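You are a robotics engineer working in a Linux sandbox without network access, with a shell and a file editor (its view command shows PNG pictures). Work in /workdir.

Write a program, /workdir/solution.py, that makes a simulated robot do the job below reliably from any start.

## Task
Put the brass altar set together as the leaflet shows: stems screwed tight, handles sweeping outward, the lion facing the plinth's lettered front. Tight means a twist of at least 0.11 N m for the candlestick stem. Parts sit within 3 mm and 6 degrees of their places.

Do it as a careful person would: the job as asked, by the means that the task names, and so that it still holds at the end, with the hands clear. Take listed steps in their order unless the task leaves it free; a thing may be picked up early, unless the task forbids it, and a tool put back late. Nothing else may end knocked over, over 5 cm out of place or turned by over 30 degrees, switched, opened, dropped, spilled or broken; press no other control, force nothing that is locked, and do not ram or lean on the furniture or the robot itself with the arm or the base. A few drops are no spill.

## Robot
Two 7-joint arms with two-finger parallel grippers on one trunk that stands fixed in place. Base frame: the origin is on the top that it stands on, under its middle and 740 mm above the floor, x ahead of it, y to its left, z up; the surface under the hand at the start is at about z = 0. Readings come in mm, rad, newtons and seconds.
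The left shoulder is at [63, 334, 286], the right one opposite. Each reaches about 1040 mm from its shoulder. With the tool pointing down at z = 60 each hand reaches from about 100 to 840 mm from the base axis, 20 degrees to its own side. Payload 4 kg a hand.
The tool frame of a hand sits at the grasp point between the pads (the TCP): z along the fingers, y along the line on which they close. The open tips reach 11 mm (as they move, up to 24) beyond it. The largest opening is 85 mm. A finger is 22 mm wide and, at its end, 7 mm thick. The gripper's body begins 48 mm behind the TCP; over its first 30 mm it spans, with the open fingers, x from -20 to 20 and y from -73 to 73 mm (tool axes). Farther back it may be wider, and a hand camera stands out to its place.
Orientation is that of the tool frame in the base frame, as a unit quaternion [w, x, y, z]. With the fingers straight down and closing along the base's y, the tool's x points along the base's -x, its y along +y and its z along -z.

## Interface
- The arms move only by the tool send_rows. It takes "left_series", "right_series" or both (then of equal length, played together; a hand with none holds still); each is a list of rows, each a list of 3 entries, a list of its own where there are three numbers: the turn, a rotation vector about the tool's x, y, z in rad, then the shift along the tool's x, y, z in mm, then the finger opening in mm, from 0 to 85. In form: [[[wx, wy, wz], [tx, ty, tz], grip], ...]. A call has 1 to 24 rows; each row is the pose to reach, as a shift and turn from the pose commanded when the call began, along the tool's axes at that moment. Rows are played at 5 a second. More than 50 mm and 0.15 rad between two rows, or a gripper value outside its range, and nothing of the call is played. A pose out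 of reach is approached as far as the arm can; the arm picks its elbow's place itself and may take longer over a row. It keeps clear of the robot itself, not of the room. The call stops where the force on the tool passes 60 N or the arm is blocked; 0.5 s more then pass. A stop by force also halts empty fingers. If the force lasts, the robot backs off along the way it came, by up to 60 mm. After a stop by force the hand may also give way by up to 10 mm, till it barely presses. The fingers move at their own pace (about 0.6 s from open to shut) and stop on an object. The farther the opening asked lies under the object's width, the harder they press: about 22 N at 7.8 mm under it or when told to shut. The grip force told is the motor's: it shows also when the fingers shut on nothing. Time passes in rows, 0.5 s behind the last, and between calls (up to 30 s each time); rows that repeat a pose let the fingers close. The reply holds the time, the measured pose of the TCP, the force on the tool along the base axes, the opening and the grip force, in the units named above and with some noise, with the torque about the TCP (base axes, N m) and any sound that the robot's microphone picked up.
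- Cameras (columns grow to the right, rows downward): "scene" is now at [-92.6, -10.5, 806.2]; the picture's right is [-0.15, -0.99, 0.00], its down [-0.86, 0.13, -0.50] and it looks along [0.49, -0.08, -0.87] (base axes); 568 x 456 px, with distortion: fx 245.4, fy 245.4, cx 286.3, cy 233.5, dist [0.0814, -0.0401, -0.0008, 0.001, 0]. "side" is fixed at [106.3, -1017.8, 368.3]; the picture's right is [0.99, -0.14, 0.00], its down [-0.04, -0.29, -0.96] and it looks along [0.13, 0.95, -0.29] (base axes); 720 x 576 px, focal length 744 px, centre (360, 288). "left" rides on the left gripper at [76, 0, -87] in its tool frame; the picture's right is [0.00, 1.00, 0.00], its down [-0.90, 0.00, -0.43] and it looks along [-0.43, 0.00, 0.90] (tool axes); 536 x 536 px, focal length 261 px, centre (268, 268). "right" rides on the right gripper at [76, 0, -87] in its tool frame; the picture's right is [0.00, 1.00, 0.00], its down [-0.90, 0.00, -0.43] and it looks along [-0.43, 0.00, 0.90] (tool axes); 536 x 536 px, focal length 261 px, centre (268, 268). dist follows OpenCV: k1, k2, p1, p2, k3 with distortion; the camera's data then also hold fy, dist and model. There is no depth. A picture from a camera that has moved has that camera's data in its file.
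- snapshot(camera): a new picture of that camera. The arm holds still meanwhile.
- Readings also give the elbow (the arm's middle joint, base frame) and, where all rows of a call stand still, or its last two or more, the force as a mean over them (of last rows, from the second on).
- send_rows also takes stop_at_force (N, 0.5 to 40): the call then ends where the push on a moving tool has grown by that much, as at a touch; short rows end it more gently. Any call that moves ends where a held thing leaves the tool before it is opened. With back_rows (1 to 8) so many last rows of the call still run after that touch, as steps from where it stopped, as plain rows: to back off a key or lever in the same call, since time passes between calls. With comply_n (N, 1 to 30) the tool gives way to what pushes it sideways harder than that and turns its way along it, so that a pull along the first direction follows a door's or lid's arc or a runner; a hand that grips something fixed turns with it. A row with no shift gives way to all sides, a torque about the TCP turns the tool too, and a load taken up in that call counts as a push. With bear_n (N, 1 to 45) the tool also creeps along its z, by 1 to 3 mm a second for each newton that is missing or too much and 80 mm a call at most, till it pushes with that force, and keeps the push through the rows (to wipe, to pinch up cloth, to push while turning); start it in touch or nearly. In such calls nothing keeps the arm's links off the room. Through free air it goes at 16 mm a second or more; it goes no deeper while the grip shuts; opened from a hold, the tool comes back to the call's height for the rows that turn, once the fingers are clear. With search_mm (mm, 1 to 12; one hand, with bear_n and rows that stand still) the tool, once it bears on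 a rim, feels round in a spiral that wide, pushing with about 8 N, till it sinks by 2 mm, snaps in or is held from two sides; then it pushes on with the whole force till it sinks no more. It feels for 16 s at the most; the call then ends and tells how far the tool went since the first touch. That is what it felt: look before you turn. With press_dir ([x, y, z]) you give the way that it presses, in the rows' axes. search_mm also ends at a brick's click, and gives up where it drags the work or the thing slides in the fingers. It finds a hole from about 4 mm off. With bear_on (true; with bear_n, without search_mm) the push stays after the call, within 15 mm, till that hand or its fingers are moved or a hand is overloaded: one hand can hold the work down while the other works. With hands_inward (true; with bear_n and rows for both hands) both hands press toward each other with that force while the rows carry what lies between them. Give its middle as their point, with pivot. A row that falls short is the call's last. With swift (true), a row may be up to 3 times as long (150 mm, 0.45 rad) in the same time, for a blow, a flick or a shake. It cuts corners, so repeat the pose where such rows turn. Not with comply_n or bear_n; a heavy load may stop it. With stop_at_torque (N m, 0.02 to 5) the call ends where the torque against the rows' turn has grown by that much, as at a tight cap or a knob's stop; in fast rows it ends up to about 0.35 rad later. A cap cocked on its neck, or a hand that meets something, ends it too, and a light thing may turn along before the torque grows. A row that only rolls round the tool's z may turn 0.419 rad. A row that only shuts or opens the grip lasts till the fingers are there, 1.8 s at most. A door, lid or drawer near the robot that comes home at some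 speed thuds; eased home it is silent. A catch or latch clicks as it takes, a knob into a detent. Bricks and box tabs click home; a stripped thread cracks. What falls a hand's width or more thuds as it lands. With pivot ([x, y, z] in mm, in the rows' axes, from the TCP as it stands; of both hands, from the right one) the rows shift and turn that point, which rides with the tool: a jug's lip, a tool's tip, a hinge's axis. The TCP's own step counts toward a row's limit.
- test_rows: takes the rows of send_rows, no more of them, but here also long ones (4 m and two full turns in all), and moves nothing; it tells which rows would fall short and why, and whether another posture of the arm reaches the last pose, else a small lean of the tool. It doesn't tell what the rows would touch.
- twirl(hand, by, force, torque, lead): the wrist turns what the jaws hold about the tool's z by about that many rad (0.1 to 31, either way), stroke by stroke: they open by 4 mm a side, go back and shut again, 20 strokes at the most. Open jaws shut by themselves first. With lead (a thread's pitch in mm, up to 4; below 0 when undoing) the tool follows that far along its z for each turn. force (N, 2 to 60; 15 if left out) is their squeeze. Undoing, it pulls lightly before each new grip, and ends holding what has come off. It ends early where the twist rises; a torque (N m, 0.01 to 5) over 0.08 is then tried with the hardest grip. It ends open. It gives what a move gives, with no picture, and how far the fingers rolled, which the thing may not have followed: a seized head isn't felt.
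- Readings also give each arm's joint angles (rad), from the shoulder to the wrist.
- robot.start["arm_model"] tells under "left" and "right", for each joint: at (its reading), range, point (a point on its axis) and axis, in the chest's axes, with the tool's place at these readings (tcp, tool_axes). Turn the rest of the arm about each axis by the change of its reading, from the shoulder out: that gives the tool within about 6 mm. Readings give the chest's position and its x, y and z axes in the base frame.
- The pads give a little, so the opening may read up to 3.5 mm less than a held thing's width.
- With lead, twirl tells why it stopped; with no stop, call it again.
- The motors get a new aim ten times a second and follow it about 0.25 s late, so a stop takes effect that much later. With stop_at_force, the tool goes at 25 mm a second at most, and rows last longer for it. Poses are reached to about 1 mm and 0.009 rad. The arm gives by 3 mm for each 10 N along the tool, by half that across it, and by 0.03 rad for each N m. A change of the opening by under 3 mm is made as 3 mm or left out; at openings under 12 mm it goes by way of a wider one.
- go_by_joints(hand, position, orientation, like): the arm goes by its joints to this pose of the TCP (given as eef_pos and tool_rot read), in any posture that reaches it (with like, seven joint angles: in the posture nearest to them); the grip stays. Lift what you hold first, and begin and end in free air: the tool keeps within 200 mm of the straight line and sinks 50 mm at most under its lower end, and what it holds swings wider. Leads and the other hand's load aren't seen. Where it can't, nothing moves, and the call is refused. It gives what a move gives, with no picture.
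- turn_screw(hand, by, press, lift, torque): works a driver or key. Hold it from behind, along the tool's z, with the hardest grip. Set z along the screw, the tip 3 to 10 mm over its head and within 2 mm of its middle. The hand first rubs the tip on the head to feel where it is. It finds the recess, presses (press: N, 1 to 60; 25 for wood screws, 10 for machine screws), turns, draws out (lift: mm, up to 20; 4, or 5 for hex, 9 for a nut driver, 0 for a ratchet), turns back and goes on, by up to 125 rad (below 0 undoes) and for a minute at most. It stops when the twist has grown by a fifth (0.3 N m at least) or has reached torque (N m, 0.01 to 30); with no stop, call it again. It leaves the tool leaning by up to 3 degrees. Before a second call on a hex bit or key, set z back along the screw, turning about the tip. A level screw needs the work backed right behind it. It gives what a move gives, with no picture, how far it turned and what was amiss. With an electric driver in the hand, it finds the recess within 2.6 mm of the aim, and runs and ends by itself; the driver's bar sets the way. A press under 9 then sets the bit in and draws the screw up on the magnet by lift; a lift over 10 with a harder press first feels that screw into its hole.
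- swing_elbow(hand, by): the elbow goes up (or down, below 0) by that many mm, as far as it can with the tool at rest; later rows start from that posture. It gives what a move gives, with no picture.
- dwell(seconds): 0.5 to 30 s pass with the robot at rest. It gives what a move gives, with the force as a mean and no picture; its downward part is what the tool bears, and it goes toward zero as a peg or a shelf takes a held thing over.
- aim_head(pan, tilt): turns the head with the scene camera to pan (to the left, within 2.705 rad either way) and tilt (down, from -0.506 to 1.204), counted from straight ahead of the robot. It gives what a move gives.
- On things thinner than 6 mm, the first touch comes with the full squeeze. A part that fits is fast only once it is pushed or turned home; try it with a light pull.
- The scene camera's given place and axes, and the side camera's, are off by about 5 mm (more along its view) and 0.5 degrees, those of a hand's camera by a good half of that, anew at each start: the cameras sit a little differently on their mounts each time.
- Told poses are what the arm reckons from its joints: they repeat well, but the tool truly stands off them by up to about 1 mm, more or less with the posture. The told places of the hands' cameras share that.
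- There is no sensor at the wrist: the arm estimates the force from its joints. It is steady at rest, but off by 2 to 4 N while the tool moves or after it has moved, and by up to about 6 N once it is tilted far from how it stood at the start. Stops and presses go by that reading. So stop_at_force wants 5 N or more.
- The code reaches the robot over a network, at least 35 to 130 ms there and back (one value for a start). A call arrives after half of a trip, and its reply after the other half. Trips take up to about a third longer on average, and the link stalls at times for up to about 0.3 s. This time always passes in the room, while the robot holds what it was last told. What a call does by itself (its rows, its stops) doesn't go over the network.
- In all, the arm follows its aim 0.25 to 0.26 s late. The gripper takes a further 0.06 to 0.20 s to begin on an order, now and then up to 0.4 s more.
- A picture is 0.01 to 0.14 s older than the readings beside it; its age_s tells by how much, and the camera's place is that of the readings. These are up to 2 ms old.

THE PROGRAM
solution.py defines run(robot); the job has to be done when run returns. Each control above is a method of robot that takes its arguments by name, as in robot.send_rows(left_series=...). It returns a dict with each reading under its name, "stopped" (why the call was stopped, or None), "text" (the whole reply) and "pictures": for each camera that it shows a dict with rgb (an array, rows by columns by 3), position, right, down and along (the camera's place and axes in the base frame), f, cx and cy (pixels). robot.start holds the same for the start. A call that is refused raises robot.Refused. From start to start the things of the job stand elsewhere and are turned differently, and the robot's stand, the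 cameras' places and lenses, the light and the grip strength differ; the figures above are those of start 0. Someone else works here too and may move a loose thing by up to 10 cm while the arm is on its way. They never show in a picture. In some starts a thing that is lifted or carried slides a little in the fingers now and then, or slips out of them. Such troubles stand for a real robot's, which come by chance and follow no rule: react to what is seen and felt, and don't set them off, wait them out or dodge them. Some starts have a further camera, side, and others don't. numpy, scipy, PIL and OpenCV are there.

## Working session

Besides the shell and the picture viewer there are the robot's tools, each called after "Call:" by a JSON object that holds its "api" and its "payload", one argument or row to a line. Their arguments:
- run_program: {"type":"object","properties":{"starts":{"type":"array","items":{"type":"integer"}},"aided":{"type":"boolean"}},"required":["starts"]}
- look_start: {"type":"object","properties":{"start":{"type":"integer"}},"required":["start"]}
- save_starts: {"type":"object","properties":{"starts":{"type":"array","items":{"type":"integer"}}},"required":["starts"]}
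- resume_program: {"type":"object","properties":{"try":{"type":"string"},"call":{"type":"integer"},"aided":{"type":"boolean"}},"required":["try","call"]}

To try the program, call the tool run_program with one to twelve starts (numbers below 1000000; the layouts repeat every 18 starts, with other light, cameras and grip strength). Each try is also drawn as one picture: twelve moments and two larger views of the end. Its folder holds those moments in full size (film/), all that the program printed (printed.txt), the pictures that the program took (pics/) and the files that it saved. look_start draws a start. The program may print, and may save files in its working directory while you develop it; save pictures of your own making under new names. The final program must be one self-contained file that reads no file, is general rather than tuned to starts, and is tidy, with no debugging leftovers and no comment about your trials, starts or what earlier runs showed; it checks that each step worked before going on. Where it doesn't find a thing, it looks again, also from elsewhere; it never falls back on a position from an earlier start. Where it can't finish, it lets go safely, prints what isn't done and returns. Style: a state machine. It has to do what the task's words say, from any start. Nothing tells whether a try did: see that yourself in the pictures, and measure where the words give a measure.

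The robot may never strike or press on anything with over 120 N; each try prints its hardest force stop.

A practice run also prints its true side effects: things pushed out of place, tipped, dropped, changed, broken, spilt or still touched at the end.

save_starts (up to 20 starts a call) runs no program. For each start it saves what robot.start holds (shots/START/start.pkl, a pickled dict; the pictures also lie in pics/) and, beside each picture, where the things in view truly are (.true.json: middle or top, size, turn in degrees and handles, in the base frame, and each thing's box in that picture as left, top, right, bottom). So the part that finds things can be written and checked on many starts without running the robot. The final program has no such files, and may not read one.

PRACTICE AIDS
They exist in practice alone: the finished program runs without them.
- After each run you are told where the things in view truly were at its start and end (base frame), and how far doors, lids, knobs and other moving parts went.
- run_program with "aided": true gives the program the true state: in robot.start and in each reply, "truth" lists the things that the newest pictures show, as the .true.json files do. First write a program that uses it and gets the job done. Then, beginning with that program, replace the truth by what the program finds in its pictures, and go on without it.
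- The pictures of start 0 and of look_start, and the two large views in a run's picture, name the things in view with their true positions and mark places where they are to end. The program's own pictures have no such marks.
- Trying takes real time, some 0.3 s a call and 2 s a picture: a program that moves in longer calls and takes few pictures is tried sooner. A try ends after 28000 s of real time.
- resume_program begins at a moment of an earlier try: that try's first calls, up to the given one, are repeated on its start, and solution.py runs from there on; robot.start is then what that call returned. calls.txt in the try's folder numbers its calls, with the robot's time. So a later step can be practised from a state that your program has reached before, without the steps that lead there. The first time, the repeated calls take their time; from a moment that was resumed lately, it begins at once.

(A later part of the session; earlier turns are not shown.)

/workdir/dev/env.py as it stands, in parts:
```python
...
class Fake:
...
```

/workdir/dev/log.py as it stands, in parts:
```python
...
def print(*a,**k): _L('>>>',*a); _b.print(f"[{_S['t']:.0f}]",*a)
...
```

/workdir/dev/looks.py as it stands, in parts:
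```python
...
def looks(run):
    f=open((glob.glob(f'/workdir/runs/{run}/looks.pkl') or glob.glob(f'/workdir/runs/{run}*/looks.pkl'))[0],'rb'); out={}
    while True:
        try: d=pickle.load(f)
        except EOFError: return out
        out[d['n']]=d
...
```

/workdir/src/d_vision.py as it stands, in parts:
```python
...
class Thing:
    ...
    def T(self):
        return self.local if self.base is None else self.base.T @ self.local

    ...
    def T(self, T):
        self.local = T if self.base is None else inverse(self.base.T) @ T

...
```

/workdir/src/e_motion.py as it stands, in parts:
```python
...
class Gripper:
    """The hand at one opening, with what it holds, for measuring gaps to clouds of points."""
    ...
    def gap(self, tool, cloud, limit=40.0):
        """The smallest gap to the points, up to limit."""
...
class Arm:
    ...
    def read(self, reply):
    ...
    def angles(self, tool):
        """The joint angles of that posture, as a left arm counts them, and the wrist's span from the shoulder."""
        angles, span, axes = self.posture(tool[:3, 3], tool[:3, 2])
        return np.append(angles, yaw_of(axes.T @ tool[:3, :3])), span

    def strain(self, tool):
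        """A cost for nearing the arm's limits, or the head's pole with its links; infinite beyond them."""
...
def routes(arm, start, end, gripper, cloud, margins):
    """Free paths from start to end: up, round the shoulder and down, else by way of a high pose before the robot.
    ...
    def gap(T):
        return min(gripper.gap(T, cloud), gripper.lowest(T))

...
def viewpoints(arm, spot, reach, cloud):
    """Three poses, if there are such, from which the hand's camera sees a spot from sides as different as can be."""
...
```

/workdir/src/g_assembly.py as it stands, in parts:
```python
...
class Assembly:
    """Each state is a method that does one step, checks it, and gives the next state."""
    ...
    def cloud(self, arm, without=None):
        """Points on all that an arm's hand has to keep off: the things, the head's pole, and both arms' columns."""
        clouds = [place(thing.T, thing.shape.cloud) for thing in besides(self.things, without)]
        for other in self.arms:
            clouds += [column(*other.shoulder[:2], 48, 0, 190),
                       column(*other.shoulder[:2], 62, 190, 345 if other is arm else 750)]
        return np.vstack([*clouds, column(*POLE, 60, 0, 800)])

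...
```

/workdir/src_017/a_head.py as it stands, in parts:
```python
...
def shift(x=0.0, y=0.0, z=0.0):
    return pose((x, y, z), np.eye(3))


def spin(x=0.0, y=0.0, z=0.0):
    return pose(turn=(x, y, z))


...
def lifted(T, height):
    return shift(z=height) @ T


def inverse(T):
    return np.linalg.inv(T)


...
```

```bash
cd /workdir && cat dev/log.py dev/guard.py dev/build.sh dev/probe.py dev/looks.py dev/t_plan.py dev/world.py dev/env.py dev/stats.py dev/track.py dev/drop.py; ls runs | tail -40
```

```text
_CALLS,_SECS=1200,4200
import pickle as _pk, sys as _sys, builtins as _b, time as _tm
np.set_printoptions(suppress=True,precision=2,linewidth=200)
_NAMES={'altar plinth':'plinth','brass urn':'urn','lion lid':'lid','drip pan':'pan','candle socket':'socket','candlestick stem':'stem','handle stand':'stand','urn handle':'handle'}
_S=dict(n=0,asm=None,truth=[],t=0)
def _L(*a): _b.print(*a,file=open('log.txt','a'))
def print(*a,**k): _L('>>>',*a); _b.print(f"[{_S['t']:.0f}]",*a)
def _caller():
    f=_sys._getframe(2)
    while f and f.f_code.co_name not in _STATES: f=f.f_back
    return f.f_code.co_name if f else '?'
_STATES='survey calibrate examine identify choose approach grasp carry align insert screw set_down release check recover put_back let_go inspect finish'.split()
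def _wrap(cls,name,after=None,before=None):
    f=getattr(cls,name)
    @functools.wraps(f)
    def w(*a,**k):
        b=before(*a,**k) if before else None
        r=f(*a,**k)
        if after: after(r,b,*a,**k)
        return r
    setattr(cls,name,w)
def _wrapf(name,after=None,before=None):
    f=globals()[name]
    def w(*a,**k):
        b=before(*a,**k) if before else None
        r=f(*a,**k)
        if after: after(r,b,*a,**k)
        return r
    globals()[name]=w
def _d(A,B):
    d=inverse(A)@B; R=A[:3,:3]
    return f'{R@d[:3,3]} {np.degrees(R@turn_of(d)).round(1)}'
def _true(th):
    c=[t for t in _S['truth'] if _NAMES.get(t['name'])==th.kind]
    if not c: return ''
    t=min(c,key=lambda t:norm(th.middle-t['centre']))
    return f" | true{(np.array(t['centre'])-th.middle).round(1)} yaw {t['yaw']} ({np.degrees(yaw_of(th.T)):.0f}) tilt {t['tilt']} ({np.degrees(lean_of(th.T)):.0f})"
def _st(name):
    def before(self,*a):
        _S['asm']=self; j=self.job
        _L(f"== {name} t={_S['t']:.0f} call={self.robot._n} cpu={_tm.process_time():.0f}"+(f" {j.part.kind} {j.arm.name} lean {np.pi-lean_of(j.pick):.2f} cost {j.grasp.cost:.1f} at {j.part.middle.round()} tilt {np.degrees(lean_of(j.part.T)):.0f} -> {'seat' if j.seats[0].under else 'table'}" if name=='approach' else ''))
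    _wrap(Assembly,name,before=before)
for _n in _STATES: _st(_n)
def _read(r,b,self,reply):
    _S['t']=reply['time']; _S['reply']=reply
    if reply.get('stopped') or self.short: _L('   stop:',reply['stopped'],self.short,'F',self.force,'z %.1f'%self.T[2,3])
    for k in reply:
        if 'sound' in k or 'heard' in k: _L('   ',k,reply[k])
_wrap(Arm,'read',after=_read)
_V0=View.__init__
def _vinit(self,picture,*a,**k): _V0(self,picture,*a,**k); self.picture=picture
View.__init__=_vinit
class _Snap:
    def __init__(s,r): s.r=r
    def __getattr__(s,k): return getattr(s.r,k)
    def snapshot(s,**k):
        r=s.r.snapshot(**k); _S['truth']=r.get('truth',[]); return r
_A0=Arm.__init__
def _ainit(self,robot,name): _A0(self,_Snap(robot),name)
Arm.__init__=_ainit
def _look(view,b,arm):
    a=_S['asm']; j=a.job; _S['n']+=1; view.number=_S['n']
    th=a.things
    ok,png=cv2.imencode('.png',np.ascontiguousarray(view.picture['rgb'][...,:3]))
    _pk.dump(dict(n=_S['n'],state=_caller(),arm=arm.name,pic={k:v for k,v in view.picture.items() if k!='rgb'},png=png,mount=arm.mount.copy(),tool=arm.T,width=arm.width,truth=_S['truth'],
        things=[(t.kind,t.T,th.index(t.base) if t.base in th else None) for t in th],part=j and (j.part.kind,j.part.T,th.index(j.part) if j.part in th else None),load=j.part.local if j and j.held else None),open('looks.pkl','ab'))
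_wrap(Arm,'look',after=_look)
def _loc(r,b,self,thing,views,*a): _L(f'   #{views[-1].number} locate {thing.kind} {r:.2f} moved {_d(b,thing.T)}{_true(thing)}')
_wrap(Assembly,'locate',after=_loc,before=lambda self,thing,*a:thing.T)
def _ml(r,b,part,contact,view,others):
    _L(f'   #{view.number} load {r:.2f} w {part.base.width} moved {_d(b,part.T)}{_true(part)}')
    if distance(b,part.T)>1.5: _b.print(f"[{_S['t']:.0f}] ({part.kind} slid {distance(b,part.T):.0f})")
_wrapf('detect_load',after=_ml,before=lambda part,*a:part.T)
def _cal(r,b,self): _L('   mounts',[(a.mount[:3,3].round(1),np.degrees(turn_of(a.mount)).round(2)) for a in self.arms],'leaflets',[l.T[:2,3] for l in self.leaflets],_true(self.plinth.part))
_wrap(Assembly,'calibrate',after=_cal)
_wrap(Assembly,'identify',after=lambda r,b,self:_L('   views',[v.number for v in self.views],'found',[(t.kind,t.middle.round().tolist(),round(np.degrees(lean_of(t.T)))) for t in self.loose]))
def _ins(r,b,self):
    j=self.job; _L('   off home',_d(j.over(-j.seat.depth),j.arm.T),'F',j.arm.force,'->',r.__name__)
_wrap(Assembly,'insert',after=_ins)
def _play(r,b,self,poses,*a,**k):
    if 'search_mm' in k: _L('   SEARCH',_S['reply']['text'][:400]); _b.print(f"[{_S['t']:.0f}] (search {_S['asm'].job.part.kind})")
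_wrap(Arm,'play',after=_play)
_wrap(Arm,'twirl',after=lambda r,b,self,*a:_L('   twirl',r,'w',self.width,'z',self.T[2,3]))
_wrap(Seat,'holds',after=lambda r,b,self,part:_L('   holds',self.kind,r,_d(self.T,part.T),_true(part)))
def _seated(r,b,seat,views,others):
    h=Thing(seat.kind,seat.T)
    _L(f'   #{views[-1].number} seated {seat.kind}',r is not None,'home share %.2f'%fit(h,views,IN_PLACE,FINE,others),'contrast %.2f'%contrast(h,views,others))
_wrapf('detect_seated',after=_seated)

def _rec(self):
    j=self.job
    if j and j.held: _b.print(f"[{_S['t']:.0f}] ({j.part.kind} at {j.part.middle.round()} bottom {j.part.bottom:.0f}, grasped at t={_S.get('tg',0):.0f})")
_wrap(Assembly,'recover',before=_rec)
_wrap(Arm,'set_fingers',after=lambda r,b,self,o:_S.update(tg=_S['t']) if o==0 and self.width>3 else None)

import time as _time
class _Stop(BaseException): pass
class _Guard:
    def __init__(s,r,calls,secs): s._r=r; s._n=0; s._t=_time.time(); s._calls=calls; s._secs=secs; s.start=r.start; s.Refused=r.Refused
    def __getattr__(s,k):
        f=getattr(s._r,k)
        def call(*a,**kw):
            s._n+=1
            if s._n>s._calls or _time.time()-s._t>s._secs: raise _Stop(f'WATCHDOG after {s._n} calls')
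            return f(*a,**kw)
        return call
_run=run
def run(robot):
    import signal,threading
    g=_Guard(robot,_CALLS,_SECS)
    def alarm(*a): raise _Stop('WATCHDOG alarm')
    try: signal.signal(signal.SIGALRM,alarm); signal.alarm(_SECS+60)
    except Exception as e: print('no alarm',e)
    try: _run(g)
    except _Stop as e: print(e)
    try: signal.alarm(0)
    except Exception: pass
    print('real time',round(_time.time()-g._t),'cpu',round(_time.process_time()),'calls',g._n)
#!/bin/bash
# usage: dev/build.sh [dev files...]  -> solution.py (with watchdog when dev files are given)
cd /workdir
cat src/*.py "$@" > solution.py
if [ $# -gt 0 ]; then cat dev/guard.py >> solution.py; fi
python3 -c "import ast;ast.parse(open('solution.py').read())" && wc -l solution.py
_CALLS,_SECS=600,3000
def run(robot):
    arm=Arm(robot,'right'); arm.opening=0.0; out=[]
    def tell():
        r=robot.snapshot(camera='scene'); tr=r['truth']+robot.snapshot(camera='right')['truth']; d={}
        for t in tr:
            if t['name'] in('urn handle','lion lid'): d[t['name'][-4:]+str(t['centre'][1]>-100)[:t['name']=='urn handle']]='%d'%t['yaw']+'!'*(t['tilt']>1)
        out.append('/'.join(d[k] for k in sorted(d))+'@%.0f'%r['time'])
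    def own(by):
        for i in range(2):
            s=np.sign(by); arm.set_fingers(29); roll=arm.joints[6]*arm.signs[6]; back=-2.6*s-roll
            arm.follow([arm.aim@spin(z=back/2),arm.aim@spin(z=back)],turn=0.4); arm.set_fingers(0)
            arm.follow([arm.aim@shift(z=by/4/6.283)@spin(z=by/4),arm.aim@shift(z=by/2/6.283)@spin(z=by/2)],turn=0.4)
    def tw(force):
        def f(by):
            arm.read(robot.twirl(hand='right',by=by,force=force,torque=TWIST,lead=np.sign(by)*1.0)); arm.aim=arm.T
        return f
    own(10); tell(); print(out,arm.T[2,3])
    for name,f in (('own',own),('T6',tw(6)),('own',own),('T20',tw(20))):
        out.clear()
        for by in (10,-10,10,-10): f(by); tell()
        print(name,*out,'z%.1f'%arm.T[2,3],arm.stopped)
from dev.world import *
def looks(run):
    f=open((glob.glob(f'/workdir/runs/{run}/looks.pkl') or glob.glob(f'/workdir/runs/{run}*/looks.pkl'))[0],'rb'); out={}
    while True:
        try: d=pickle.load(f)
        except EOFError: return out
        out[d['n']]=d
def mk(d,mount=None):
    pic=dict(d['pic'],rgb=cv2.imdecode(d['png'],1))
    v=View(pic,d['mount'].copy() if mount is None else mount,hand_screens(d['tool'],d['width']))
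    th=[Thing(k,T) for k,T,b in d['things']]
    for t,(k,T,b) in zip(th,d['things']): t.put(T,None if b is None else th[b])
    part=None
    if d['part']:
        k,T,i=d['part']; part=th[i] if i is not None else Thing(k,T if d['load'] is None else d['tool']@d['load'])
    return v,th,part
if __name__=='__main__':
    # usage: run n1 n2 ... [-p pad] ; shows the part of the job with neighbours, as predicted before the fit
    a=sys.argv[1:]; pad=40; box=400; raw='-r' in a
    if raw: a.remove('-r')
    if '-p' in a: i=a.index('-p'); pad=int(a[i+1]); del a[i:i+2]
    if '-b' in a: i=a.index('-b'); box=int(a[i+1]); del a[i:i+2]
    L=looks(a[0]); ims=[]
    for n in map(int,a[1:]):
        v,th,part=mk(L[n])
        if part is None: lo,hi=np.array([0,0]),v.size
        else:
            pts=v.project(place(part.T,part.shape.points))[0]; lo=np.clip(pts.min(0)-pad,0,v.size-8).astype(int); hi=np.clip(pts.max(0)+pad,lo+8,v.size).astype(int)
        s=box/max(hi-lo); im=cv2.resize(np.clip(v.colour[lo[1]:hi[1],lo[0]:hi[0],::-1]*215,0,255).astype('u1'),None,fx=s,fy=s,interpolation=cv2.INTER_CUBIC)
        al=[t for t in th if t.kind!='leaflet']+([part] if part and part not in th else [])
        for t in ([] if raw else al):
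            idx=v.edges(t,[o for o in al if o is not t],gap=3)
            if len(idx)==0: continue
            P,m,_,w,_=v.match(t,idx,1.5)
            for u,mm,ww in zip(v.project(P)[0],m,w): cv2.circle(im,tuple(((u-lo+0.5)*s-0.5).round().astype(int)),1,(0,255,0) if abs(mm)<0.8 and ww>0.3 else (255,0,255),-1)
        cv2.putText(im,f"{n} {L[n]['state']}",(3,14),0,0.5,(255,0,0),1); ims.append(im)
    tile(ims,'v/a.png',1640)
from dev.world import *
def make(s):
    things=true_things(s); A=Assembly(Fake(s))
    A.plinth.part=[t for t in things if t.kind=='plinth'][0]
    A.leaflets=[t for t in things if t.kind=='leaflet']; A.stand=([t for t in things if t.kind=='stand']+[None])[0]
    A.loose=[t for t in things if t.kind in HOLDS]
    return A
def simulate(A,most=22,until=None):
    line=[]
    for _ in range(most):
        if not A.open_seats or (until and until()): break
        t0=time.time()
        try: st=A.choose()
        except Setback as e: line.append(f'!!{e}'); break
        if st!=A.approach: line.append('!!'+st.__name__); break
        job=A.job; P=job.pick; cl=A.cloud(job.arm,job.part); c0=effort(job.arm,P)+tightness(job.arm,job.grasp,P,cl,90)
        S=P@shift(z=-90); w0=next(routes(job.arm,job.arm.before(S[1,3],job.arm.angles(S)[0][6]),S,Gripper(job.grasp.width+SPARE),A.cloud(job.arm),(20,12)),None)
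        if not w0: line.append('!!NOAPPROACH')
        job.arm.T=P; A.loose.remove(job.part); job.part.put(job.part.T,job.arm)
        if not job.choose_seat(A.cloud(job.arm)): line.append('!!noseat'); break
        T=job.seat.T@job.turn; E=job.over(-job.seat.depth); c1=effort(job.arm,E)+tightness(job.arm,job.grasp,E,cl,40,job.seat.threaded)
        G=Gripper(job.grasp.width,job.part); t1=time.time(); w1=next(low_routes(job.arm,lifted(P,25),job.over(HOVERS[0]),G,A.cloud(job.arm)),None); hs=' h%.0f/%.0f(%.1fs)'%(np.mean([G.lowest(q) for q in w1]),max(G.lowest(q) for q in w1),time.time()-t1) if w1 else ' HIGH'
        w1=w1 or next(routes(job.arm,lifted(P,25),job.over(HOVERS[0]),G,A.cloud(job.arm),(35,22,12)),None)
        line.append(f"{job.part.kind[:3]}{'' if job.seat.under else '>T%d'%np.degrees(lean_of(T))} {job.arm.name[0]} l{np.pi-lean_of(P):.1f} c{c0:.1f}/{c1:.1f}"+hs+(f' d{job.grasp.cost:.1f}' if job.grasp.cost else '')+('' if w1 else ' !!NOWAY')+(f' {time.time()-t0:.0f}s' if time.time()-t0>4 else ''))
        if job.seat.under: job.seat.part=Thing(job.part.kind,job.seat.T,job.seat.under.part)
        else:
            l=np.degrees(lean_of(T)); k=job.part.kind
            if (k=='lid' and l<30) or (k=='pan' and l<70): T=pose(place(T,job.part.shape.middle)*[1,1,0])@resting(k,pose(turn=swing(T[:3,2],UP))@T)
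            job.part.put(T); A.loose.append(job.part)
    else: line.append('!!ENDLESS')
    return line
if __name__=='__main__':
    t0=time.time(); print({k:len(grasps(k)) for k in HOLDS},time.time()-t0)
    for s in map(int,sys.argv[1:]):
        t0=time.time(); line=simulate(make(s)); print(s,'%.0fs'%(time.time()-t0),'; '.join(line),flush=True)
import sys,time,glob,pickle,json
sys.path.insert(0,'/workdir')
from dev.env import *
g=load(); globals().update({k:v for k,v in g.items() if not k.startswith('__')})
np.set_printoptions(suppress=True,precision=2,linewidth=200)
NAMES={'altar plinth':'plinth','brass urn':'urn','lion lid':'lid','drip pan':'pan','candle socket':'socket','candlestick stem':'stem','handle stand':'stand','urn handle':'handle','gift box leaflet':'leaflet','altar set leaflet':'leaflet','xylophone leaflet':'leaflet'}
def true_things(s):
    d=pickle.load(open(sorted(glob.glob(f'/workdir/runs/009_start{s}/survey.pkl')+glob.glob(f'/workdir/runs/01[0-2]_start{s}/survey.pkl'))[-1],'rb')) if s!=14 else dict(truth=sum((json.load(open(f))['things'] for f in glob.glob('/workdir/shots/14/pics/*.true.json')),[]))
    out=[]
    for t in d['truth']:
        k=NAMES.get(t['name'])
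        if not k: continue
        yaw=np.radians(t['yaw'])
        if t['tilt']>45: T=pose([*t['centre'][:2],0],(0,0,yaw))@FALLEN['stem'][0]
        else:
            m=SHAPES[k].middle*[1,1,0]*(k!='leaflet')
            T=pose([*t['centre'][:2],20 if k=='handle' else 0],(0,0,yaw))@pose(-m)
        th=Thing(k,T)
        if not any(o.kind==k and distance(o.T,T)<20 for o in out): out.append(th)
    return out
import glob,pickle,json,os,sys
def load(*extra,only=None):
    g={}
    for f in (only or sorted(glob.glob('/workdir/src/*.py')))+list(extra): exec(compile(open(f).read().replace('        self.edge_ways, self.edge_sides,','        self.dev_ends, self.dev_along = ends[edge], along; self.edge_ways, self.edge_sides,'),f,'exec'),g)
    return g
def overlay(g,view,things,s=4,pad=12,others=(),reach=1.5,box=None):
    np=g['np'];cv2=g['cv2']
    pts=np.vstack([view.project(g['place'](t.T,t.shape.points))[0] for t in things])
    lo=np.clip(pts.min(0)-pad,0,view.size-8).astype(int); hi=np.clip(pts.max(0)+pad,lo+8,view.size).astype(int)
    if box: s=min(s,box/max(hi-lo))
    im=np.clip(view.colour[lo[1]:hi[1],lo[0]:hi[0],::-1]*215,0,255).astype('u1')
    im=cv2.resize(im,None,fx=s,fy=s,interpolation=cv2.INTER_CUBIC)
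    for t in things:
        idx=view.edges(t,[o for o in list(others)+list(things) if o is not t],gap=1.5)
        if len(idx)==0: continue
        P,m,_,w,_=view.match(t,idx,reach)
        for u,mm,ww in zip(view.project(P)[0],m,w):
            c=(0,255,0) if abs(mm)<0.8 and ww>0.3 else (255,0,255)
            cv2.circle(im,tuple(((u-lo+0.5)*s-0.5).round().astype(int)),1 if s>2.5 else 0,c,-1)
    return im
def tile(ims,out,width=1600):
    import numpy as np,cv2
    rows=[[]];w=0
    for i in ims:
        if w+i.shape[1]>width and rows[-1]: rows.append([]);w=0
        rows[-1].append(i);w+=i.shape[1]
    R=[]
    for r in rows:
        H=max(i.shape[0] for i in r); a=np.hstack([cv2.copyMakeBorder(i,0,H-i.shape[0],0,0,0) for i in r]); R.append(a)
    W=max(a.shape[1] for a in R)
    cv2.imwrite(out,np.vstack([cv2.copyMakeBorder(a,0,0,0,W-a.shape[1],0) for a in R]))
class Fake:
    class Refused(Exception): pass
    def __init__(s,start=0): s.start=pickle.load(open(f'/workdir/shots/{start}/start.pkl','rb'))
import sys,glob,re,collections,numpy as np
S=collections.defaultdict(list); H=collections.defaultdict(list); O=collections.defaultdict(list); E=collections.defaultdict(list)
def vec(s): return np.array(s.split(),float)
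for run in sys.argv[1:]:
  for f in sorted(glob.glob(f'/workdir/runs/{run}*/log.txt')):
    st='';kind='';name=f.split('/')[3]
    for l in open(f):
        if l.startswith('=='):
            st=l.split()[1]
            if st=='approach': kind=l.split()[5]
        m=re.match(r'\s+#(\d+) locate (\w+) ([-\d.]+)',l)
        if m: S[st,'locate',m[2]].append((float(m[3]),name,m[1]))
        m=re.match(r'\s+#(\d+) load ([-\d.]+)',l)
        if m:
            S['any','load',kind].append((float(m[2]),name,m[1]))
        m=re.match(r'\s+#(\d+) seated (\w+) (\w+) home share ([\d.]+)',l)
        if m: S[st,'seated',m[2]].append((float(m[4]),name,m[1]+m[3][0]))
        m=re.match(r'\s+holds (\w+) (\w+) \[(.*?)\] \[(.*?)\]',l)
        if m: H[st,m[1]].append((np.linalg.norm(vec(m[3])),np.linalg.norm(vec(m[4])[:2 if m[1] in('stem','pan','socket') else 3]),m[2]))
        m=re.match(r'\s+off home \[(.*?)\].*-> (\w+)',l)
        if m: O[kind].append(vec(m[1]))
for k in sorted(S):
    v=sorted(S[k]); print(*k,'n',len(v),'median %.2f'%v[len(v)//2][0],'lowest',' '.join('%.2f(%s#%s)'%(a,b.replace('_start',':'),c) for a,b,c in v[:3]))
for k in sorted(H): print('holds',*k,'n',len(H[k]),'max off %.1f ang %.1f'%(max(h[0] for h in H[k]),max(h[1] for h in H[k])),'false',sum(h[2]=='False' for h in H[k]))
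for k in O: a=np.array(O[k]); print('off home',k,'n',len(a),'xy max %.1f'%np.linalg.norm(a[:,:2],axis=1).max(),'z',np.sort(a[:,2]).round(1)[[0,len(a)//2,-1]])
from dev.looks import *
# usage: run kind ; prints whenever a thing of that kind is truly somewhere new
L=looks(sys.argv[1]); seen=[]
for n in sorted(L):
    for t in L[n]['truth']:
        if NAMES.get(t['name']) in sys.argv[2:] and not any(k==t['name'] and norm(np.array(c)-t['centre'])<3 for k,c in seen):
            seen.append((t['name'],t['centre']))
            if not (L[n]['load'] is not None and L[n]['part'][0]==NAMES[t['name']] and norm(place(L[n]['part'][1],SHAPES[L[n]['part'][0]].middle)-t['centre'])<30): print(n,L[n]['state'],L[n]['arm'],L[n]['part'] and L[n]['part'][0],'|',t['name'],t['centre'],t['yaw'],t['tilt'])

# dev only: let each kind of part fall once, somewhere on its way
_CALLS,_SECS=2200,6000
_dropped=set(); _carry=Assembly.carry
def carry(self):
    job=self.job; arm=job.arm; kind=job.part.kind
    rng=np.random.default_rng(int(abs(self.plinth.part.T[1,3])*10)+len(_dropped))
    if kind in _dropped or kind not in _DROP or job.seat.under is None: return _carry(self)
    _dropped.add(kind); job.seat.tried=True
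    path=next(routes(arm,arm.aim,job.over(HOVERS[0]),Gripper(arm.width,job.part),self.cloud(arm),(35,22,12)))
    poses=subdivide([arm.aim,*path],32,0.13); k=max(1,int(len(poses)*rng.uniform(0.1,0.95)))
    arm.follow(poses[:k]); arm.set_fingers(arm.width+12)
    raise Setback(f'FORCED DROP {kind} at {job.part.middle.round()} bottom {job.part.bottom:.0f}')
Assembly.carry=carry
_DROP=('urn','handle','lid','stem','pan','socket')
009_start8
009_start9
010_start12
010_start13
010_start15
010_start16
010_start17
011_start14
012_start14
013_start2
014_start15
014_start2
015_start1
015_start15
015_start2
016_start1
016_start15
016_start9
017_start0
017_start12
017_start16
017_start3
017_start6
017_start8
018_start18
018_start21
018_start22
018_start23
018_start24
018_start25
018_start26
018_start28
018_start29
018_start30
018_start31
018_start34
019_start26
020_start28
021_start28
022_start28
```

View /workdir/start0/pics/000_scene.png

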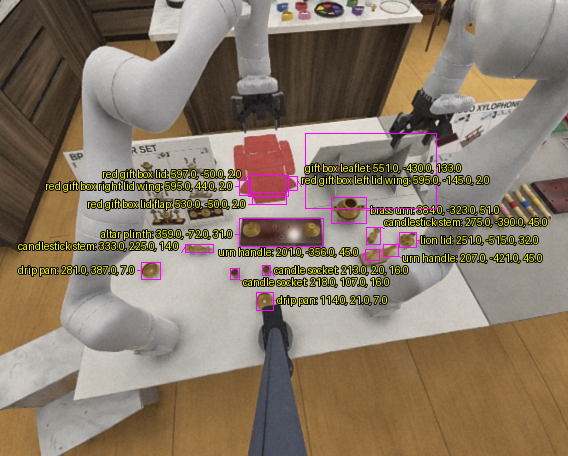

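```bash
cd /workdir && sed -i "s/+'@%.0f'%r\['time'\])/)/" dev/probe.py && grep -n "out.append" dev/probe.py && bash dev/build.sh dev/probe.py
```

```text
8:        out.append('/'.join(d[k] for k in sorted(d)))
1843 solution.py
```

Call:
{"api": "resume_program", "payload": {
  "try": "018_start28",
  "call": 231,
  "aided": true
}}

```text
start 28: the program ran to its end; ended at 981 s after 114 calls; force stops 0; side effects: none; picture: runs/023_start28/film.png
truly, at the start (base frame, mm): altar plinth middle [360.0, -100.0, 31.0], turned -90.0 degrees; brass urn middle [375.0, -563.0, 51.0], turned -3.0 degrees; urn handle middle [219.0, -363.0, 45.0], turned -106.0 degrees; urn handle middle [201.0, -426.0, 45.0], turned -106.0 degrees; lion lid middle [196.0, -82.0, 32.0], turned -21.0 degrees; drip pan middle [320.0, 112.0, 7.0], turned -37.0 degrees; candle socket middle [462.0, -70.0, 16.0], turned -174.0 degrees; drip pan middle [288.0, 366.0, 7.0], turned -157.0 degrees; candle socket middle [156.0, 264.0, 16.0], turned -115.0 degrees; candlestick stem middle [198.0, 52.0, 14.0], turned -124.0 degrees; candlestick stem middle [311.0, -336.0, 14.0], turned 128.0 degrees; gift box leaflet middle [551.0, -480.0, 133.0], turned 90.0 degrees; altar set leaflet middle [519.0, 284.0, 133.0], turned -90.0 degrees; red gift box right lid wing middle [595.0, -6.0, 2.0], turned to 0.0 degrees (shut 90.0, open 0.0); red gift box right back ear middle [670.0, 7.0, 2.0], turned to 0.0 degrees (shut 90.0, open 0.0); red gift box lid flap middle [530.0, -100.0, 2.0], turned to -0.0 degrees (shut 90.0, open 0.0)
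truly, at the end (base frame, mm): altar plinth middle [359.0, -100.0, 31.0], turned -90.0 degrees; brass urn middle [359.0, -99.0, 65.0], turned -90.0 degrees; urn handle middle [359.0, -43.0, 117.0], turned 88.0 degrees; urn handle middle [358.0, -155.0, 117.0], turned -92.0 degrees; lion lid middle [358.0, -99.0, 140.0], turned -91.0 degrees; drip pan middle [320.0, 112.0, 7.0], turned -37.0 degrees; candle socket middle [462.0, -70.0, 16.0], turned -174.0 degrees; drip pan middle [288.0, 366.0, 7.0], turned -157.0 degrees; candle socket middle [156.0, 264.0, 16.0], turned -115.0 degrees; candlestick stem middle [198.0, 52.0, 14.0], turned -124.0 degrees; candlestick stem middle [359.0, -210.0, 100.0], turned -17.0 degrees; red gift box lid flap middle [530.0, -100.0, 2.0], turned to -0.0 degrees (shut 90.0, open 0.0); handle stand middle [210.0, -395.0, 10.0], turned -106.0 degrees; red gift box left lid wing middle [595.0, -195.0, 2.0], turned to 0.0 degrees (shut 90.0, open 0.0); red gift box lid middle [597.0, -100.0, 2.0], turned to -0.0 degrees (shut 90.0, open 0.0); red gift box left back ear middle [670.0, -207.0, 2.0], turned to 0.0 degrees (shut 90.0, open 0.0)
truly, parts that move: red gift box right lid wing turns from 90 (shut) to 0 (open) degrees: 0 at the start, 0 to 0 on the way, 0 at the end; red gift box right back ear turns from 90 (shut) to 0 (open) degrees: 0 at the start, 0 to 0 on the way, 0 at the end; red gift box lid flap turns from 90 (shut) to 0 (open) degrees: -0 at the start, -0 to -0 on the way, -0 at the end; red gift box left lid wing turns from 90 (shut) to 0 (open) degrees: 0 at the start, 0 to 0 on the way, 0 at the end; red gift box lid turns from 90 (shut) to 0 (open) degrees: -0 at the start, -0 to -0 on the way, -0 at the end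; red gift box left back ear turns from 90 (shut) to 0 (open) degrees: 0 at the start, 0 to 0 on the way, 0 at the end
['-90/-89/90'] 141.0
own -91/-92/88 -91/-92/88 -91/-92/88 -91/-92/88 z142.9 None
T6 -91/-92/88 -91/-92/88 -91/-92/88 -91/-92/88 z144.2 None
own -91/-92/88 -91/-92/88 -91/-92/88 -91/-92/88 z144.8 None
T20 -91/-92/88 -91/-92/88 -91/-92/88 -91/-92/88 z145.6 None
real time 633 cpu 1 calls 114
```

```bash
cd /workdir
cat runs/018_start24/printed.txt | head -60; grep -n "stop:\|>>>" runs/018_start24/log.txt | cut -c1-170 | head -70; python3 -m dev.track 018_start24 leaflet
```

```text
[187] (handle slid 2)
[207] check: no free way
[211] examine: no free way
[274] (handle slid 10)
[287] check: the handle is not where it was put
[415] approach: the handle is not where it was
[617] grasp: the left hand was stopped: stopped in row 5 (left hand): the held thing left the tool; the commanded pose is now the measured one
[617] (handle at [ 240. -181.   30.] bottom 23, grasped at t=616)
[1400] not in place: handle, lid, stem, stem, pan, pan, socket, socket
[1400] real time 1251 cpu 66 calls 807
20:   stop: stopped in row 11 (right hand): the force on the tool changed by as much as was asked; the commanded pose now lies on the row's line, as far along as the tool
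41:   stop: stopped in row 13 (right hand): the force on the tool changed by as much as was asked; the commanded pose now lies on the row's line, as far along as the tool
45:>>> check: no free way
48:>>> examine: no free way
51:   stop: None True F [0.7 1.6 0.5] z 217.8
68:   stop: stopped in row 12 (right hand): the force on the tool changed by as much as was asked; the commanded pose now lies on the row's line, as far along as the tool
74:>>> check: the handle is not where it was put
92:   stop: stopped in row 5 (left hand): the force on the tool changed by as much as was asked; the commanded pose now lies on the row's line, as far along as the tool g
101:>>> approach: the handle is not where it was
116:   stop: stopped in row 5 (left hand): the force on the tool changed by as much as was asked; the commanded pose now lies on the row's line, as far along as the tool 
132:   stop: stopped in row 3 (left hand): the force on the tool changed by as much as was asked; the commanded pose now lies on the row's line, as far along as the tool 
148:   stop: stopped in row 3 (left hand): the force on the tool changed by as much as was asked; the commanded pose now lies on the row's line, as far along as the tool 
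160:   stop: stopped in row 5 (left hand): the held thing left the tool; the commanded pose is now the measured one False F [ 0.3  1.5 -1.5] z 51.5
161:>>> grasp: the left hand was stopped: stopped in row 5 (left hand): the held thing left the tool; the commanded pose is now the measured one
177:   stop: stopped in row 4 (left hand): the force on the tool changed by as much as was asked; the commanded pose now lies on the row's line, as far along as the tool 
196:   stop: stopped in row 13 (right hand): the force on the tool changed by as much as was asked; the commanded pose now lies on the row's line, as far along as the too
213:   stop: stopped in row 5 (left hand): the force on the tool changed by as much as was asked; the commanded pose now lies on the row's line, as far along as the tool 
228:   stop: stopped in row 5 (left hand): the force on the tool changed by as much as was asked; the commanded pose now lies on the row's line, as far along as the tool 
243:   stop: stopped in row 4 (left hand): the force on the tool changed by as much as was asked; the commanded pose now lies on the row's line, as far along as the tool 
258:   stop: stopped in row 5 (left hand): the force on the tool changed by as much as was asked; the commanded pose now lies on the row's line, as far along as the tool 
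273:   stop: stopped in row 5 (left hand): the force on the tool changed by as much as was asked; the commanded pose now lies on the row's line, as far along as the tool 
288:   stop: stopped in row 5 (left hand): the force on the tool changed by as much as was asked; the commanded pose now lies on the row's line, as far along as the tool 
303:   stop: stopped in row 5 (left hand): the force on the tool changed by as much as was asked; the commanded pose now lies on the row's line, as far along as the tool 
318:   stop: stopped in row 5 (left hand): the force on the tool changed by as much as was asked; the commanded pose now lies on the row's line, as far along as the tool 
333:   stop: stopped in row 5 (left hand): the force on the tool changed by as much as was asked; the commanded pose now lies on the row's line, as far along as the tool 
348:   stop: stopped in row 4 (left hand): the force on the tool changed by as much as was asked; the commanded pose now lies on the row's line, as far along as the tool 
363:   stop: stopped in row 5 (left hand): the force on the tool changed by as much as was asked; the commanded pose now lies on the row's line, as far along as the tool 
370:>>> not in place: handle, lid, stem, stem, pan, pan, socket, socket
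371:>>> real time 1251 cpu 66 calls 807
1 survey left None | altar set leaflet [570.0, 367.0, 133.0] -90.0 0
4 survey right None | gift box leaflet [551.0, -380.0, 133.0] 90.0 0
34 survey right None | gift box leaflet [556.0, -432.0, 133.0] 91.0 0
```

```bash
cd /workdir && sed -n 1,60p runs/018_start24/log.txt | cut -c1-200; python3 - <<'E'
from dev.looks import *
L=looks('018_start24')
for n in range(18,36):
    d=L[n]; g=[t['centre'] for t in d['truth'] if t['name']=='gift box leaflet']
    print(n,d['state'],d['arm'],d['tool'][:3,3].round(),d['tool'][:3,2].round(2),d['tool'][:3,0].round(2),g)
E
```

```text
== survey t=2 call=2 cpu=0
== calibrate t=39 call=16 cpu=1
   mounts [(array([2.7, 1.2, 0.7]), array([-0.2 , -0.1 , -0.01])), (array([-1.5, -0.2,  0.2]), array([-0.25,  0.18,  0.01]))] leaflets [array([575., 365.]), array([ 545., -375.]), array([ 560., -810.]
== identify t=107 call=48 cpu=4
   views [1, 2, 3, 4, 5, 6, 7, 8, 9, 10, 11, 12, 13, 14] found [('lid', [266.0, -510.0, 32.0], 0), ('urn', [320.0, -200.0, 51.0], 0), ('pan', [314.0, 152.0, 6.0], 0), ('stem', [319.0, -368.0, 12.0], 9
== choose t=107 call=48 cpu=16
== approach t=107 call=48 cpu=17 urn right lean 0.00 cost 0.0 at [ 320. -200.   51.] tilt 0 -> seat
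   #15 locate urn 0.90 moved [0.14 0.03 0.33] [ 0. -0. -0.] | true[-0.   0.2  0.3] yaw -81.0 (-81) tilt 0 (0)
   #16 locate urn 0.89 moved [-0.01 -0.21 -0.25] [ 0. -0. -0.] | true[-0.   0.4  0.5] yaw -81.0 (-81) tilt 0 (0)
   #17 locate urn 0.88 moved [-0.07 -0.01  0.03] [-0. -0. -0.] | true[0.1 0.4 0.5] yaw -81.0 (-81) tilt 0 (0)
== grasp t=139 call=60 cpu=18
   #18 load 0.81 w 50.0 moved [ 0.18 -0.12 -0.33] [ 0.  -0.1  0.1] | true[-0.3  0.7  0.7] yaw -81.0 (-81) tilt 0 (0)
== carry t=143 call=63 cpu=18
== align t=148 call=65 cpu=18
   #19 load 0.89 w 50.0 moved [-0.03  0.15 -0.01] [0.1 0.  0. ] | true[-0.6 -0.2  0.2] yaw 6.0 (6) tilt 0 (0)
   #19 locate plinth 0.86 moved [ 0.06 -0.06  0.43] [ 0.  0. -0.] | true[-0.1  0.6  1.3] yaw 6.0 (6) tilt 0 (0)
   #20 load 0.86 w 50.0 moved [ 0.   -0.02 -0.  ] [-0.  -0.  -0.1] | true[0.1 0.1 0.9] yaw 6.0 (6) tilt 0 (0)
   #20 locate plinth 0.87 moved [ 0.07 -0.09 -0.05] [ 0. -0.  0.] | true[-0.2  0.7  1.3] yaw 6.0 (6) tilt 0 (0)
== insert t=151 call=69 cpu=18
   stop: stopped in row 11 (right hand): the force on the tool changed by as much as was asked; the commanded pose now lies on the row's line, as far along as the tool got False F [-0.8 -0.1 -1.6] z 1
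   off home [0.27 0.1  0.31] [-0.   0.   0.2] F [-0.8 -0.1 -1.6] -> release
== release t=155 call=71 cpu=18
== check t=158 call=73 cpu=18
   #22 locate plinth 0.89 moved [-0.25  0.09 -0.14] [ 0.  0. -0.] | true[0.1 0.6 1.5] yaw 6.0 (6) tilt 0 (0)
   #22 seated urn True home share 0.81 contrast 0.98
   holds urn True [ 0.23 -0.15  0.1 ] [0.1 0.1 0.2]  | true[-0.2 -0.2  0.9] yaw 6.0 (6) tilt 0 (0)
== choose t=162 call=77 cpu=18
== approach t=162 call=77 cpu=19 handle right lean 1.04 cost 0.8 at [ 164. -335.   44.] tilt 0 -> seat
   #23 locate handle 0.89 moved [-0.15 -1.34  0.27] [-0.  0. -0.] | true[0.  1.4 0.3] yaw -85.0 (-85) tilt 0 (0)
   #24 locate handle 0.92 moved [ 0.14 -0.07 -0.03] [-0.  -0.  -0.1] | true[-0.1  1.5  0.3] yaw -85.0 (-85) tilt 0 (0)
   #25 locate handle 0.90 moved [-0.    0.2   0.09] [-0.  -0.1 -0. ] | true[-0.1  1.3  0.2] yaw -85.0 (-85) tilt 0 (0)
== grasp t=183 call=90 cpu=20
   #26 load 0.84 w 11.9 moved [-0.24  2.15  0.38] [1.6 0.4 0.2] | true[-0.1  0.   0.1] yaw -85.0 (-85) tilt 0 (1)
== carry t=187 call=93 cpu=20
== align t=197 call=96 cpu=21
   #27 load 0.79 w 11.9 moved [0.05 0.04 0.02] [-0.1 -0.   0. ] | true[-0.3  0.1  0.6] yaw -174.0 (-174) tilt 2 (0)
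   #27 locate urn 0.84 moved [-0.34 -0.3   0.4 ] [-0.1 -0.  -0.4] | true[ 0.4 -0.2  0.6] yaw 6.0 (5) tilt 0 (0)
   #28 load 0.90 w 11.9 moved [ 0.02  0.07 -0.01] [0.1 0.  0.1] | true[-0.1 -0.1  0.1] yaw -175.0 (-175) tilt 2 (0)
   #28 locate urn 0.79 moved [0.23 0.03 0.12] [-0.  -0.  -0.4] | true[ 0.2 -0.2  0.4] yaw 6.0 (5) tilt 0 (0)
== insert t=199 call=100 cpu=21
   stop: stopped in row 13 (right hand): the force on the tool changed by as much as was asked; the commanded pose now lies on the row's line, as far along as the tool got False F [-0.3  0.7  0.6] z 1
   off home [ 0.37 -0.05  0.9 ] [ 0.   0.1 -0.1] F [-0.3  0.7  0.6] -> release
== release t=204 call=102 cpu=21
== check t=207 call=104 cpu=21
>>> check: no free way
== recover t=207 call=105 cpu=21
== examine t=211 call=107 cpu=21
>>> examine: no free way
== recover t=211 call=107 cpu=21
== survey t=211 call=107 cpu=21
   stop: None True F [0.7 1.6 0.5] z 217.8
== identify t=253 call=126 cpu=22
   views [30, 31, 32, 33, 34, 35, 36, 37] found [('lid', [266.0, -510.0, 32.0], 0), ('pan', [314.0, 152.0, 6.0], 0), ('stem', [319.0, -368.0, 12.0], 91), ('pan', [178.0, 159.0, 6.0], 0), ('socket', [4
== choose t=253 call=126 cpu=22
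== approach t=253 call=126 cpu=22 handle right lean 0.00 cost 0.3 at [263. -16. 116.] tilt 0 -> seat
   #38 locate handle 0.62 moved [-0.02 -0.14 -0.08] [-0.2 -0.   0.3] | true[-0.1  0.4  0.7] yaw -175.0 (-174) tilt 0 (1)
   #39 locate handle 0.80 moved [ 2.47  1.85 -0.17] [ 1.8 -2.8 -1.1] | true[-1.4 -0.9  1.3] yaw -175.0 (-175) tilt 0 (3)
   #40 locate handle 0.78 moved [0.12 0.97 0.54] [ 2.   0.4 -1.9] | true[-1.6 -1.3  0.7] yaw -175.0 (-177) tilt 0 (4)
== grasp t=266 call=136 cpu=23
   #41 load 0.64 w 11.9 moved [0.09 0.12 0.31] [-0.3 -0.6  0.5] | true[-2.2 -0.6  1.2] yaw -177.0 (-177) tilt 3 (4)
18 grasp right [ 320. -200.  128.] [ 0. -0. -1.] [0.99 0.15 0.  ] [[551.0, -380.0, 133.0]]
19 align right [319. -10. 157.] [ 0.   -0.01 -1.  ] [-0.1   0.99 -0.01] []
20 align right [319. -11. 137.] [ 0.   -0.01 -1.  ] [-0.1   0.99 -0.01] []
21 check right [318. -10. 157.] [ 0. -0. -1.] [-0.11  0.99 -0.  ] []
22 check right [319. -10. 198.] [-0. -0. -1.] [ 0.96  0.28 -0.  ] []
23 approach right [ 155. -235.  110.] [ 0.08 -0.86 -0.5 ] [-0.04  0.5  -0.86] [[551.0, -380.0, 133.0]]
24 approach right [ 159. -284.   83.] [ 0.07 -0.86 -0.5 ] [-0.04  0.5  -0.86] [[551.0, -380.0, 133.0]]
25 approach right [ 162. -314.   65.] [ 0.07 -0.86 -0.5 ] [-0.04  0.5  -0.86] [[551.0, -380.0, 133.0]]
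26 grasp right [ 162. -314.   90.] [ 0.07 -0.86 -0.5 ] [-0.04  0.5  -0.86] [[551.0, -380.0, 133.0]]
27 align right [285. -14. 179.] [-0.87 -0.09 -0.48] [ 0.48  0.05 -0.88] []
28 align right [285. -14. 158.] [-0.87 -0.08 -0.48] [ 0.48  0.04 -0.88] []
29 check right [320. -11. 156.] [-0.87 -0.07 -0.48] [ 0.48  0.04 -0.88] []
30 survey left [230. 580. 335.] [ 0.2   0.   -0.98] [0.98 0.   0.2 ] []
31 survey left [390. 429. 335.] [ 0.2  -0.   -0.98] [ 0.98 -0.    0.2 ] []
32 survey left [390. 190. 335.] [ 0.2  -0.   -0.98] [0.98 0.   0.2 ] []
33 survey left [270.  30. 335.] [ 0.19 -0.   -0.98] [ 0.98 -0.    0.19] []
34 survey right [ 230. -580.  335.] [ 0.2   0.   -0.98] [ 0.98 -0.    0.2 ] [[556.0, -432.0, 133.0]]
35 survey right [ 390. -430.  335.] [ 0.2   0.   -0.98] [0.98 0.   0.2 ] [[556.0, -432.0, 133.0]]
```

```bash
cd /workdir && cat > dev/t_way.py <<'E'
from dev.looks import *
import re
def cases(runs):
    for run in runs:
        lines=open(f'runs/{run}/log.txt').read().split('\n'); L=looks(run); last=0; st=''
        for i,l in enumerate(lines):
            m=re.findall(r'#(\d+)',l)
            if m: last=int(m[0])
            if 'no free way' in l: yield run,l,last,L
def world(run,d):
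    A=Assembly(Fake(int(run.split('start')[1])%18)); v,th,part=mk(d)
    A.leaflets=th; arm=[a for a in A.arms if a.name==d['arm']][0]; arm.T=arm.aim=d['tool']; arm.width=d['width']
    return A,arm
if __name__=='__main__':
  for run,l,last,L in cases(['018_start%d'%s for s in (23,24,26,30,31,34)]):
    d=L[last+1] if L[last+1]['state']=='check' else L[last]
    A,arm=world(run,d); cl=A.cloud(arm); G=Gripper(arm.width); ang,span=arm.angles(arm.T)
    print(run,l,d['n'],d['state'],d['part'] and d['part'][0],arm.name,arm.T[:3,3].round(),arm.T[:3,2].round(2),'strain %.1f'%arm.strain(arm.T),'span %.0f/%.0f'%(span,arm.upper+arm.fore),ang[4:].round(2),'gap %.1f'%G.gap(arm.T,cl),
      'aside',[(round(arm.strain(T),1),round(G.gap(T,cl))) for T in [lifted(arm.aim,40)@spin(z=r) for r in (1.4,-1.4)]])
E
python3 -m dev.t_way
```

```text
018_start23 >>> examine: no free way 59 set_down stem right [375. 263.  78.] [ 0.75  0.43 -0.5 ] strain 0.1 span 469/735 [-2.03  0.83 -0.41] gap 35.8 aside [(np.float64(0.2), 40), (np.float64(0.2), 40)]
018_start24 >>> check: no free way 29 check handle right [320. -11. 156.] [-0.87 -0.07 -0.48] strain 0.8 span 631/735 [0.46 1.94 0.43] gap 19.4 aside [(inf, 40), (inf, 40)]
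018_start24 >>> examine: no free way 29 check handle right [320. -11. 156.] [-0.87 -0.07 -0.48] strain 0.8 span 631/735 [0.46 1.94 0.43] gap 19.4 aside [(inf, 40), (inf, 40)]
018_start26 >>> examine: no free way 93 set_down stem left [ 219. -225.   77.] [-0.35 -0.61 -0.71] strain 0.3 span 454/735 [-1.44  0.7   2.41] gap 31.1 aside [(np.float64(0.7), 40), (np.float64(0.1), 39)]
018_start26 >>> check: no free way 130 check stem right [ 379. -216.  179.] [ 0.01  0.01 -1.  ] strain inf span 392/735 [0.   0.84 2.95] gap 18.1 aside [(np.float64(0.2), 40), (np.float64(0.2), 40)]
018_start26 >>> examine: no free way 130 check stem right [ 379. -216.  179.] [ 0.01  0.01 -1.  ] strain inf span 392/735 [0.   0.84 2.95] gap 18.1 aside [(np.float64(0.2), 40), (np.float64(0.2), 40)]
018_start30 >>> examine: no free way 60 set_down stem left [360.  76.  78.] [-0.   -0.86 -0.51] strain 0.1 span 305/735 [-1.58  1.04  0.1 ] gap 40.0 aside [(np.float64(0.1), 40), (np.float64(0.1), 40)]
018_start31 >>> examine: no free way 59 set_down stem right [201. 256.  61.] [ 0.23  0.41 -0.88] strain 0.8 span 466/735 [-0.92  0.21 -1.9 ] gap 40.0 aside [(np.float64(0.5), 12), (np.float64(1.3), 40)]
018_start34 >>> examine: no free way 34 set_down handle right [417. -30.  91.] [ 0.    0.01 -1.  ] strain 0.1 span 478/735 [0.01 0.76 0.67] gap 40.0 aside [(np.float64(0.2), 6), (np.float64(0.2), 38)]
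```

```bash
cd /workdir && cat > dev/tmp.py <<'E'
from dev.t_way import *
for run,l,last,L in cases(['018_start%d'%s for s in (23,26,30,31,34)]):
    if L[last]['state']!='set_down': continue
    print(run,[(n,L[n]['state'],L[n]['arm']) for n in range(last,last+5)])
    d=L[last]; A,arm=world(run,d); v,th,part=mk(d)
    part.T=lifted(part.T,-part.bottom); T=part.T@inverse(d['load'])@shift(z=-40); arm.width+=14
    cl=A.cloud(arm); G=Gripper(arm.width)
    for g in viewpoints(arm,part.middle,150,cl):
        ps=list(itertools.islice(routes(arm,T,g,G,cl,(20,12)),8))
        print('  ',g[:3,3].round(),g[:3,2].round(2),arm.angles(g)[0][4:].round(2),'strain %.1f'%arm.strain(g),'routes',len(ps),[round(max(P[2,3] for P in p)) for p in ps]); T=g
E
python3 -m dev.tmp
```

```text
018_start23 [(59, 'set_down', 'right'), (60, 'examine', 'right'), (61, 'survey', 'left'), (62, 'survey', 'left'), (63, 'survey', 'left')]
   [333. 238. 180.] [ 0.38  0.22 -0.9 ] [-0.45  0.74 -2.1 ] strain 0.3 routes 8 [180, 180, 180, 200, 250, 300, 350, 400]
   [389. 270. 195.] [-0. -0. -1.] [0.   1.63 0.02] strain 0.9 routes 8 [195, 200, 335, 335, 335, 195, 200, 335]
   [422. 214. 180.] [-0.22  0.38 -0.9 ] [0.48 1.14 1.64] strain 0.3 routes 8 [195, 200, 335, 335, 335, 195, 200, 335]
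018_start26 [(93, 'set_down', 'left'), (94, 'survey', 'left'), (95, 'survey', 'left'), (96, 'survey', 'left'), (97, 'survey', 'right')]
   [ 210. -175.  180.] [-0.   -0.43 -0.9 ] [-0.4   0.44 -2.43] strain 0.3 routes 8 [180, 180, 180, 200, 250, 300, 350, 400]
   [ 275. -240.  180.] [-0.43  0.   -0.9 ] [-0.38  1.66 -1.01] strain 0.4 routes 8 [180, 200, 250, 335, 335, 335, 180, 200]
   [ 210. -240.  195.] [ 0.  0. -1.] [0.   1.29 0.26] strain 0.2 routes 8 [195, 200, 250, 335, 335, 335, 195, 200]
018_start30 [(60, 'set_down', 'left'), (61, 'examine', 'left'), (62, 'survey', 'left'), (63, 'survey', 'left'), (64, 'survey', 'left')]
   [393. 117. 180.] [-0.22 -0.38 -0.9 ] [-0.51  1.04 -0.98] strain 0.1 routes 8 [180, 180, 180, 200, 250, 300, 350, 350]
   [393.   4. 180.] [-0.22  0.38 -0.9 ] [0.09 1.63 0.2 ] strain 0.2 routes 8 [180, 200, 200, 250, 250, 250, 300, 300]
   [295.  60. 180.] [ 0.43  0.   -0.9 ] [0.72 0.67 1.36] strain 0.1 routes 8 [180, 200, 200, 200, 250, 250, 250, 300]
018_start31 [(59, 'set_down', 'right'), (60, 'survey', 'left'), (61, 'survey', 'left'), (62, 'survey', 'left'), (63, 'survey', 'left')]
   [210. 270. 163.] [-0. -0. -1.] [-0.    1.28 -0.24] strain 0.3 routes 6 [335, 335, 335, 335, 335, 335]
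   [275. 270. 149.] [-0.43  0.   -0.9 ] [0.39 1.69 1.05] strain 0.7 routes 8 [163, 163, 200, 335, 335, 335, 163, 163]
   [210. 205. 149.] [ 0.    0.43 -0.9 ] [0.42 0.38 2.42] strain 0.3 routes 8 [200, 335, 335, 335, 149, 150, 200, 335]
018_start34 [(34, 'set_down', 'right'), (35, 'survey', 'left'), (36, 'survey', 'left'), (37, 'survey', 'left'), (38, 'survey', 'left')]
   [364. -63. 158.] [ 0.38  0.22 -0.9 ] [-0.64  0.21 -2.24] strain 0.6 routes 8 [158, 158, 158, 200, 250, 300, 350, 400]
   [420.  35. 158.] [-0.   -0.43 -0.9 ] [-0.26  1.56 -0.57] strain 0.3 routes 8 [158, 200, 200, 200, 250, 250, 250, 300]
   [486. -30. 158.] [-0.43  0.   -0.9 ] [0.21 1.65 0.47] strain 0.3 routes 8 [158, 200, 250, 250, 335, 335, 335, 158]
```

```bash
cd /workdir && ls runs/018_start30; grep -n "no free" -B6 runs/018_start30/log.txt | cut -c1-150 | head -20; grep -n "test_rows" runs/018_start30/calls.txt | awk -F: '{print $1}' | tr '\n' ' '; echo; sed -n 222,240p runs/018_start30/calls.txt | cut -c1-260
```

```text
calls.txt
film
film.png
log.txt
looks.pkl
pics
printed.txt
solution.py
127-== carry t=542 call=225 cpu=40
128-== set_down t=546 call=230 cpu=40
129-   #60 load 0.92 w 26.7 moved [ 0.08  0.09 -0.04] [ 0.1 -0.1 -0. ] | true[-0.3  0.9  0.2] yaw 90.0 (-90) tilt 1 (0)
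130-   stop: stopped in row 5 (left hand): the force on the tool changed by as much as was asked; the commanded pose now lies on the row's line, as fa
131-== release t=550 call=233 cpu=40
132-== examine t=554 call=235 cpu=40
133:>>> examine: no free way
20 23 26 29 32 36 39 42 45 48 52 63 75 78 82 93 106 109 113 124 136 139 144 155 167 170 175 186 201 204 209 220 226 227 228 229 236 239 240 241 242 243 244 245 246 247 268 279 293 296 300 311 323 326 331 342 354 357 362 373 384 390 404 407 410 416 427 435 438 441 445 449 460 473 476 479 483 
222 538.9 s send_rows
223 540.5 s send_rows
224 542.0 s send_rows
225 542.0 s snapshot
226 542.3 s test_rows
227 542.4 s test_rows
228 542.5 s test_rows
229 542.5 s test_rows
230 546.3 s send_rows
231 546.3 s snapshot
232 548.7 s send_rows
233 550.3 s send_rows
234 552.2 s send_rows
235 554.2 s send_rows
236 554.3 s test_rows
237 557.0 s send_rows
238 557.1 s snapshot
239 557.2 s test_rows
240 557.2 s test_rows
```

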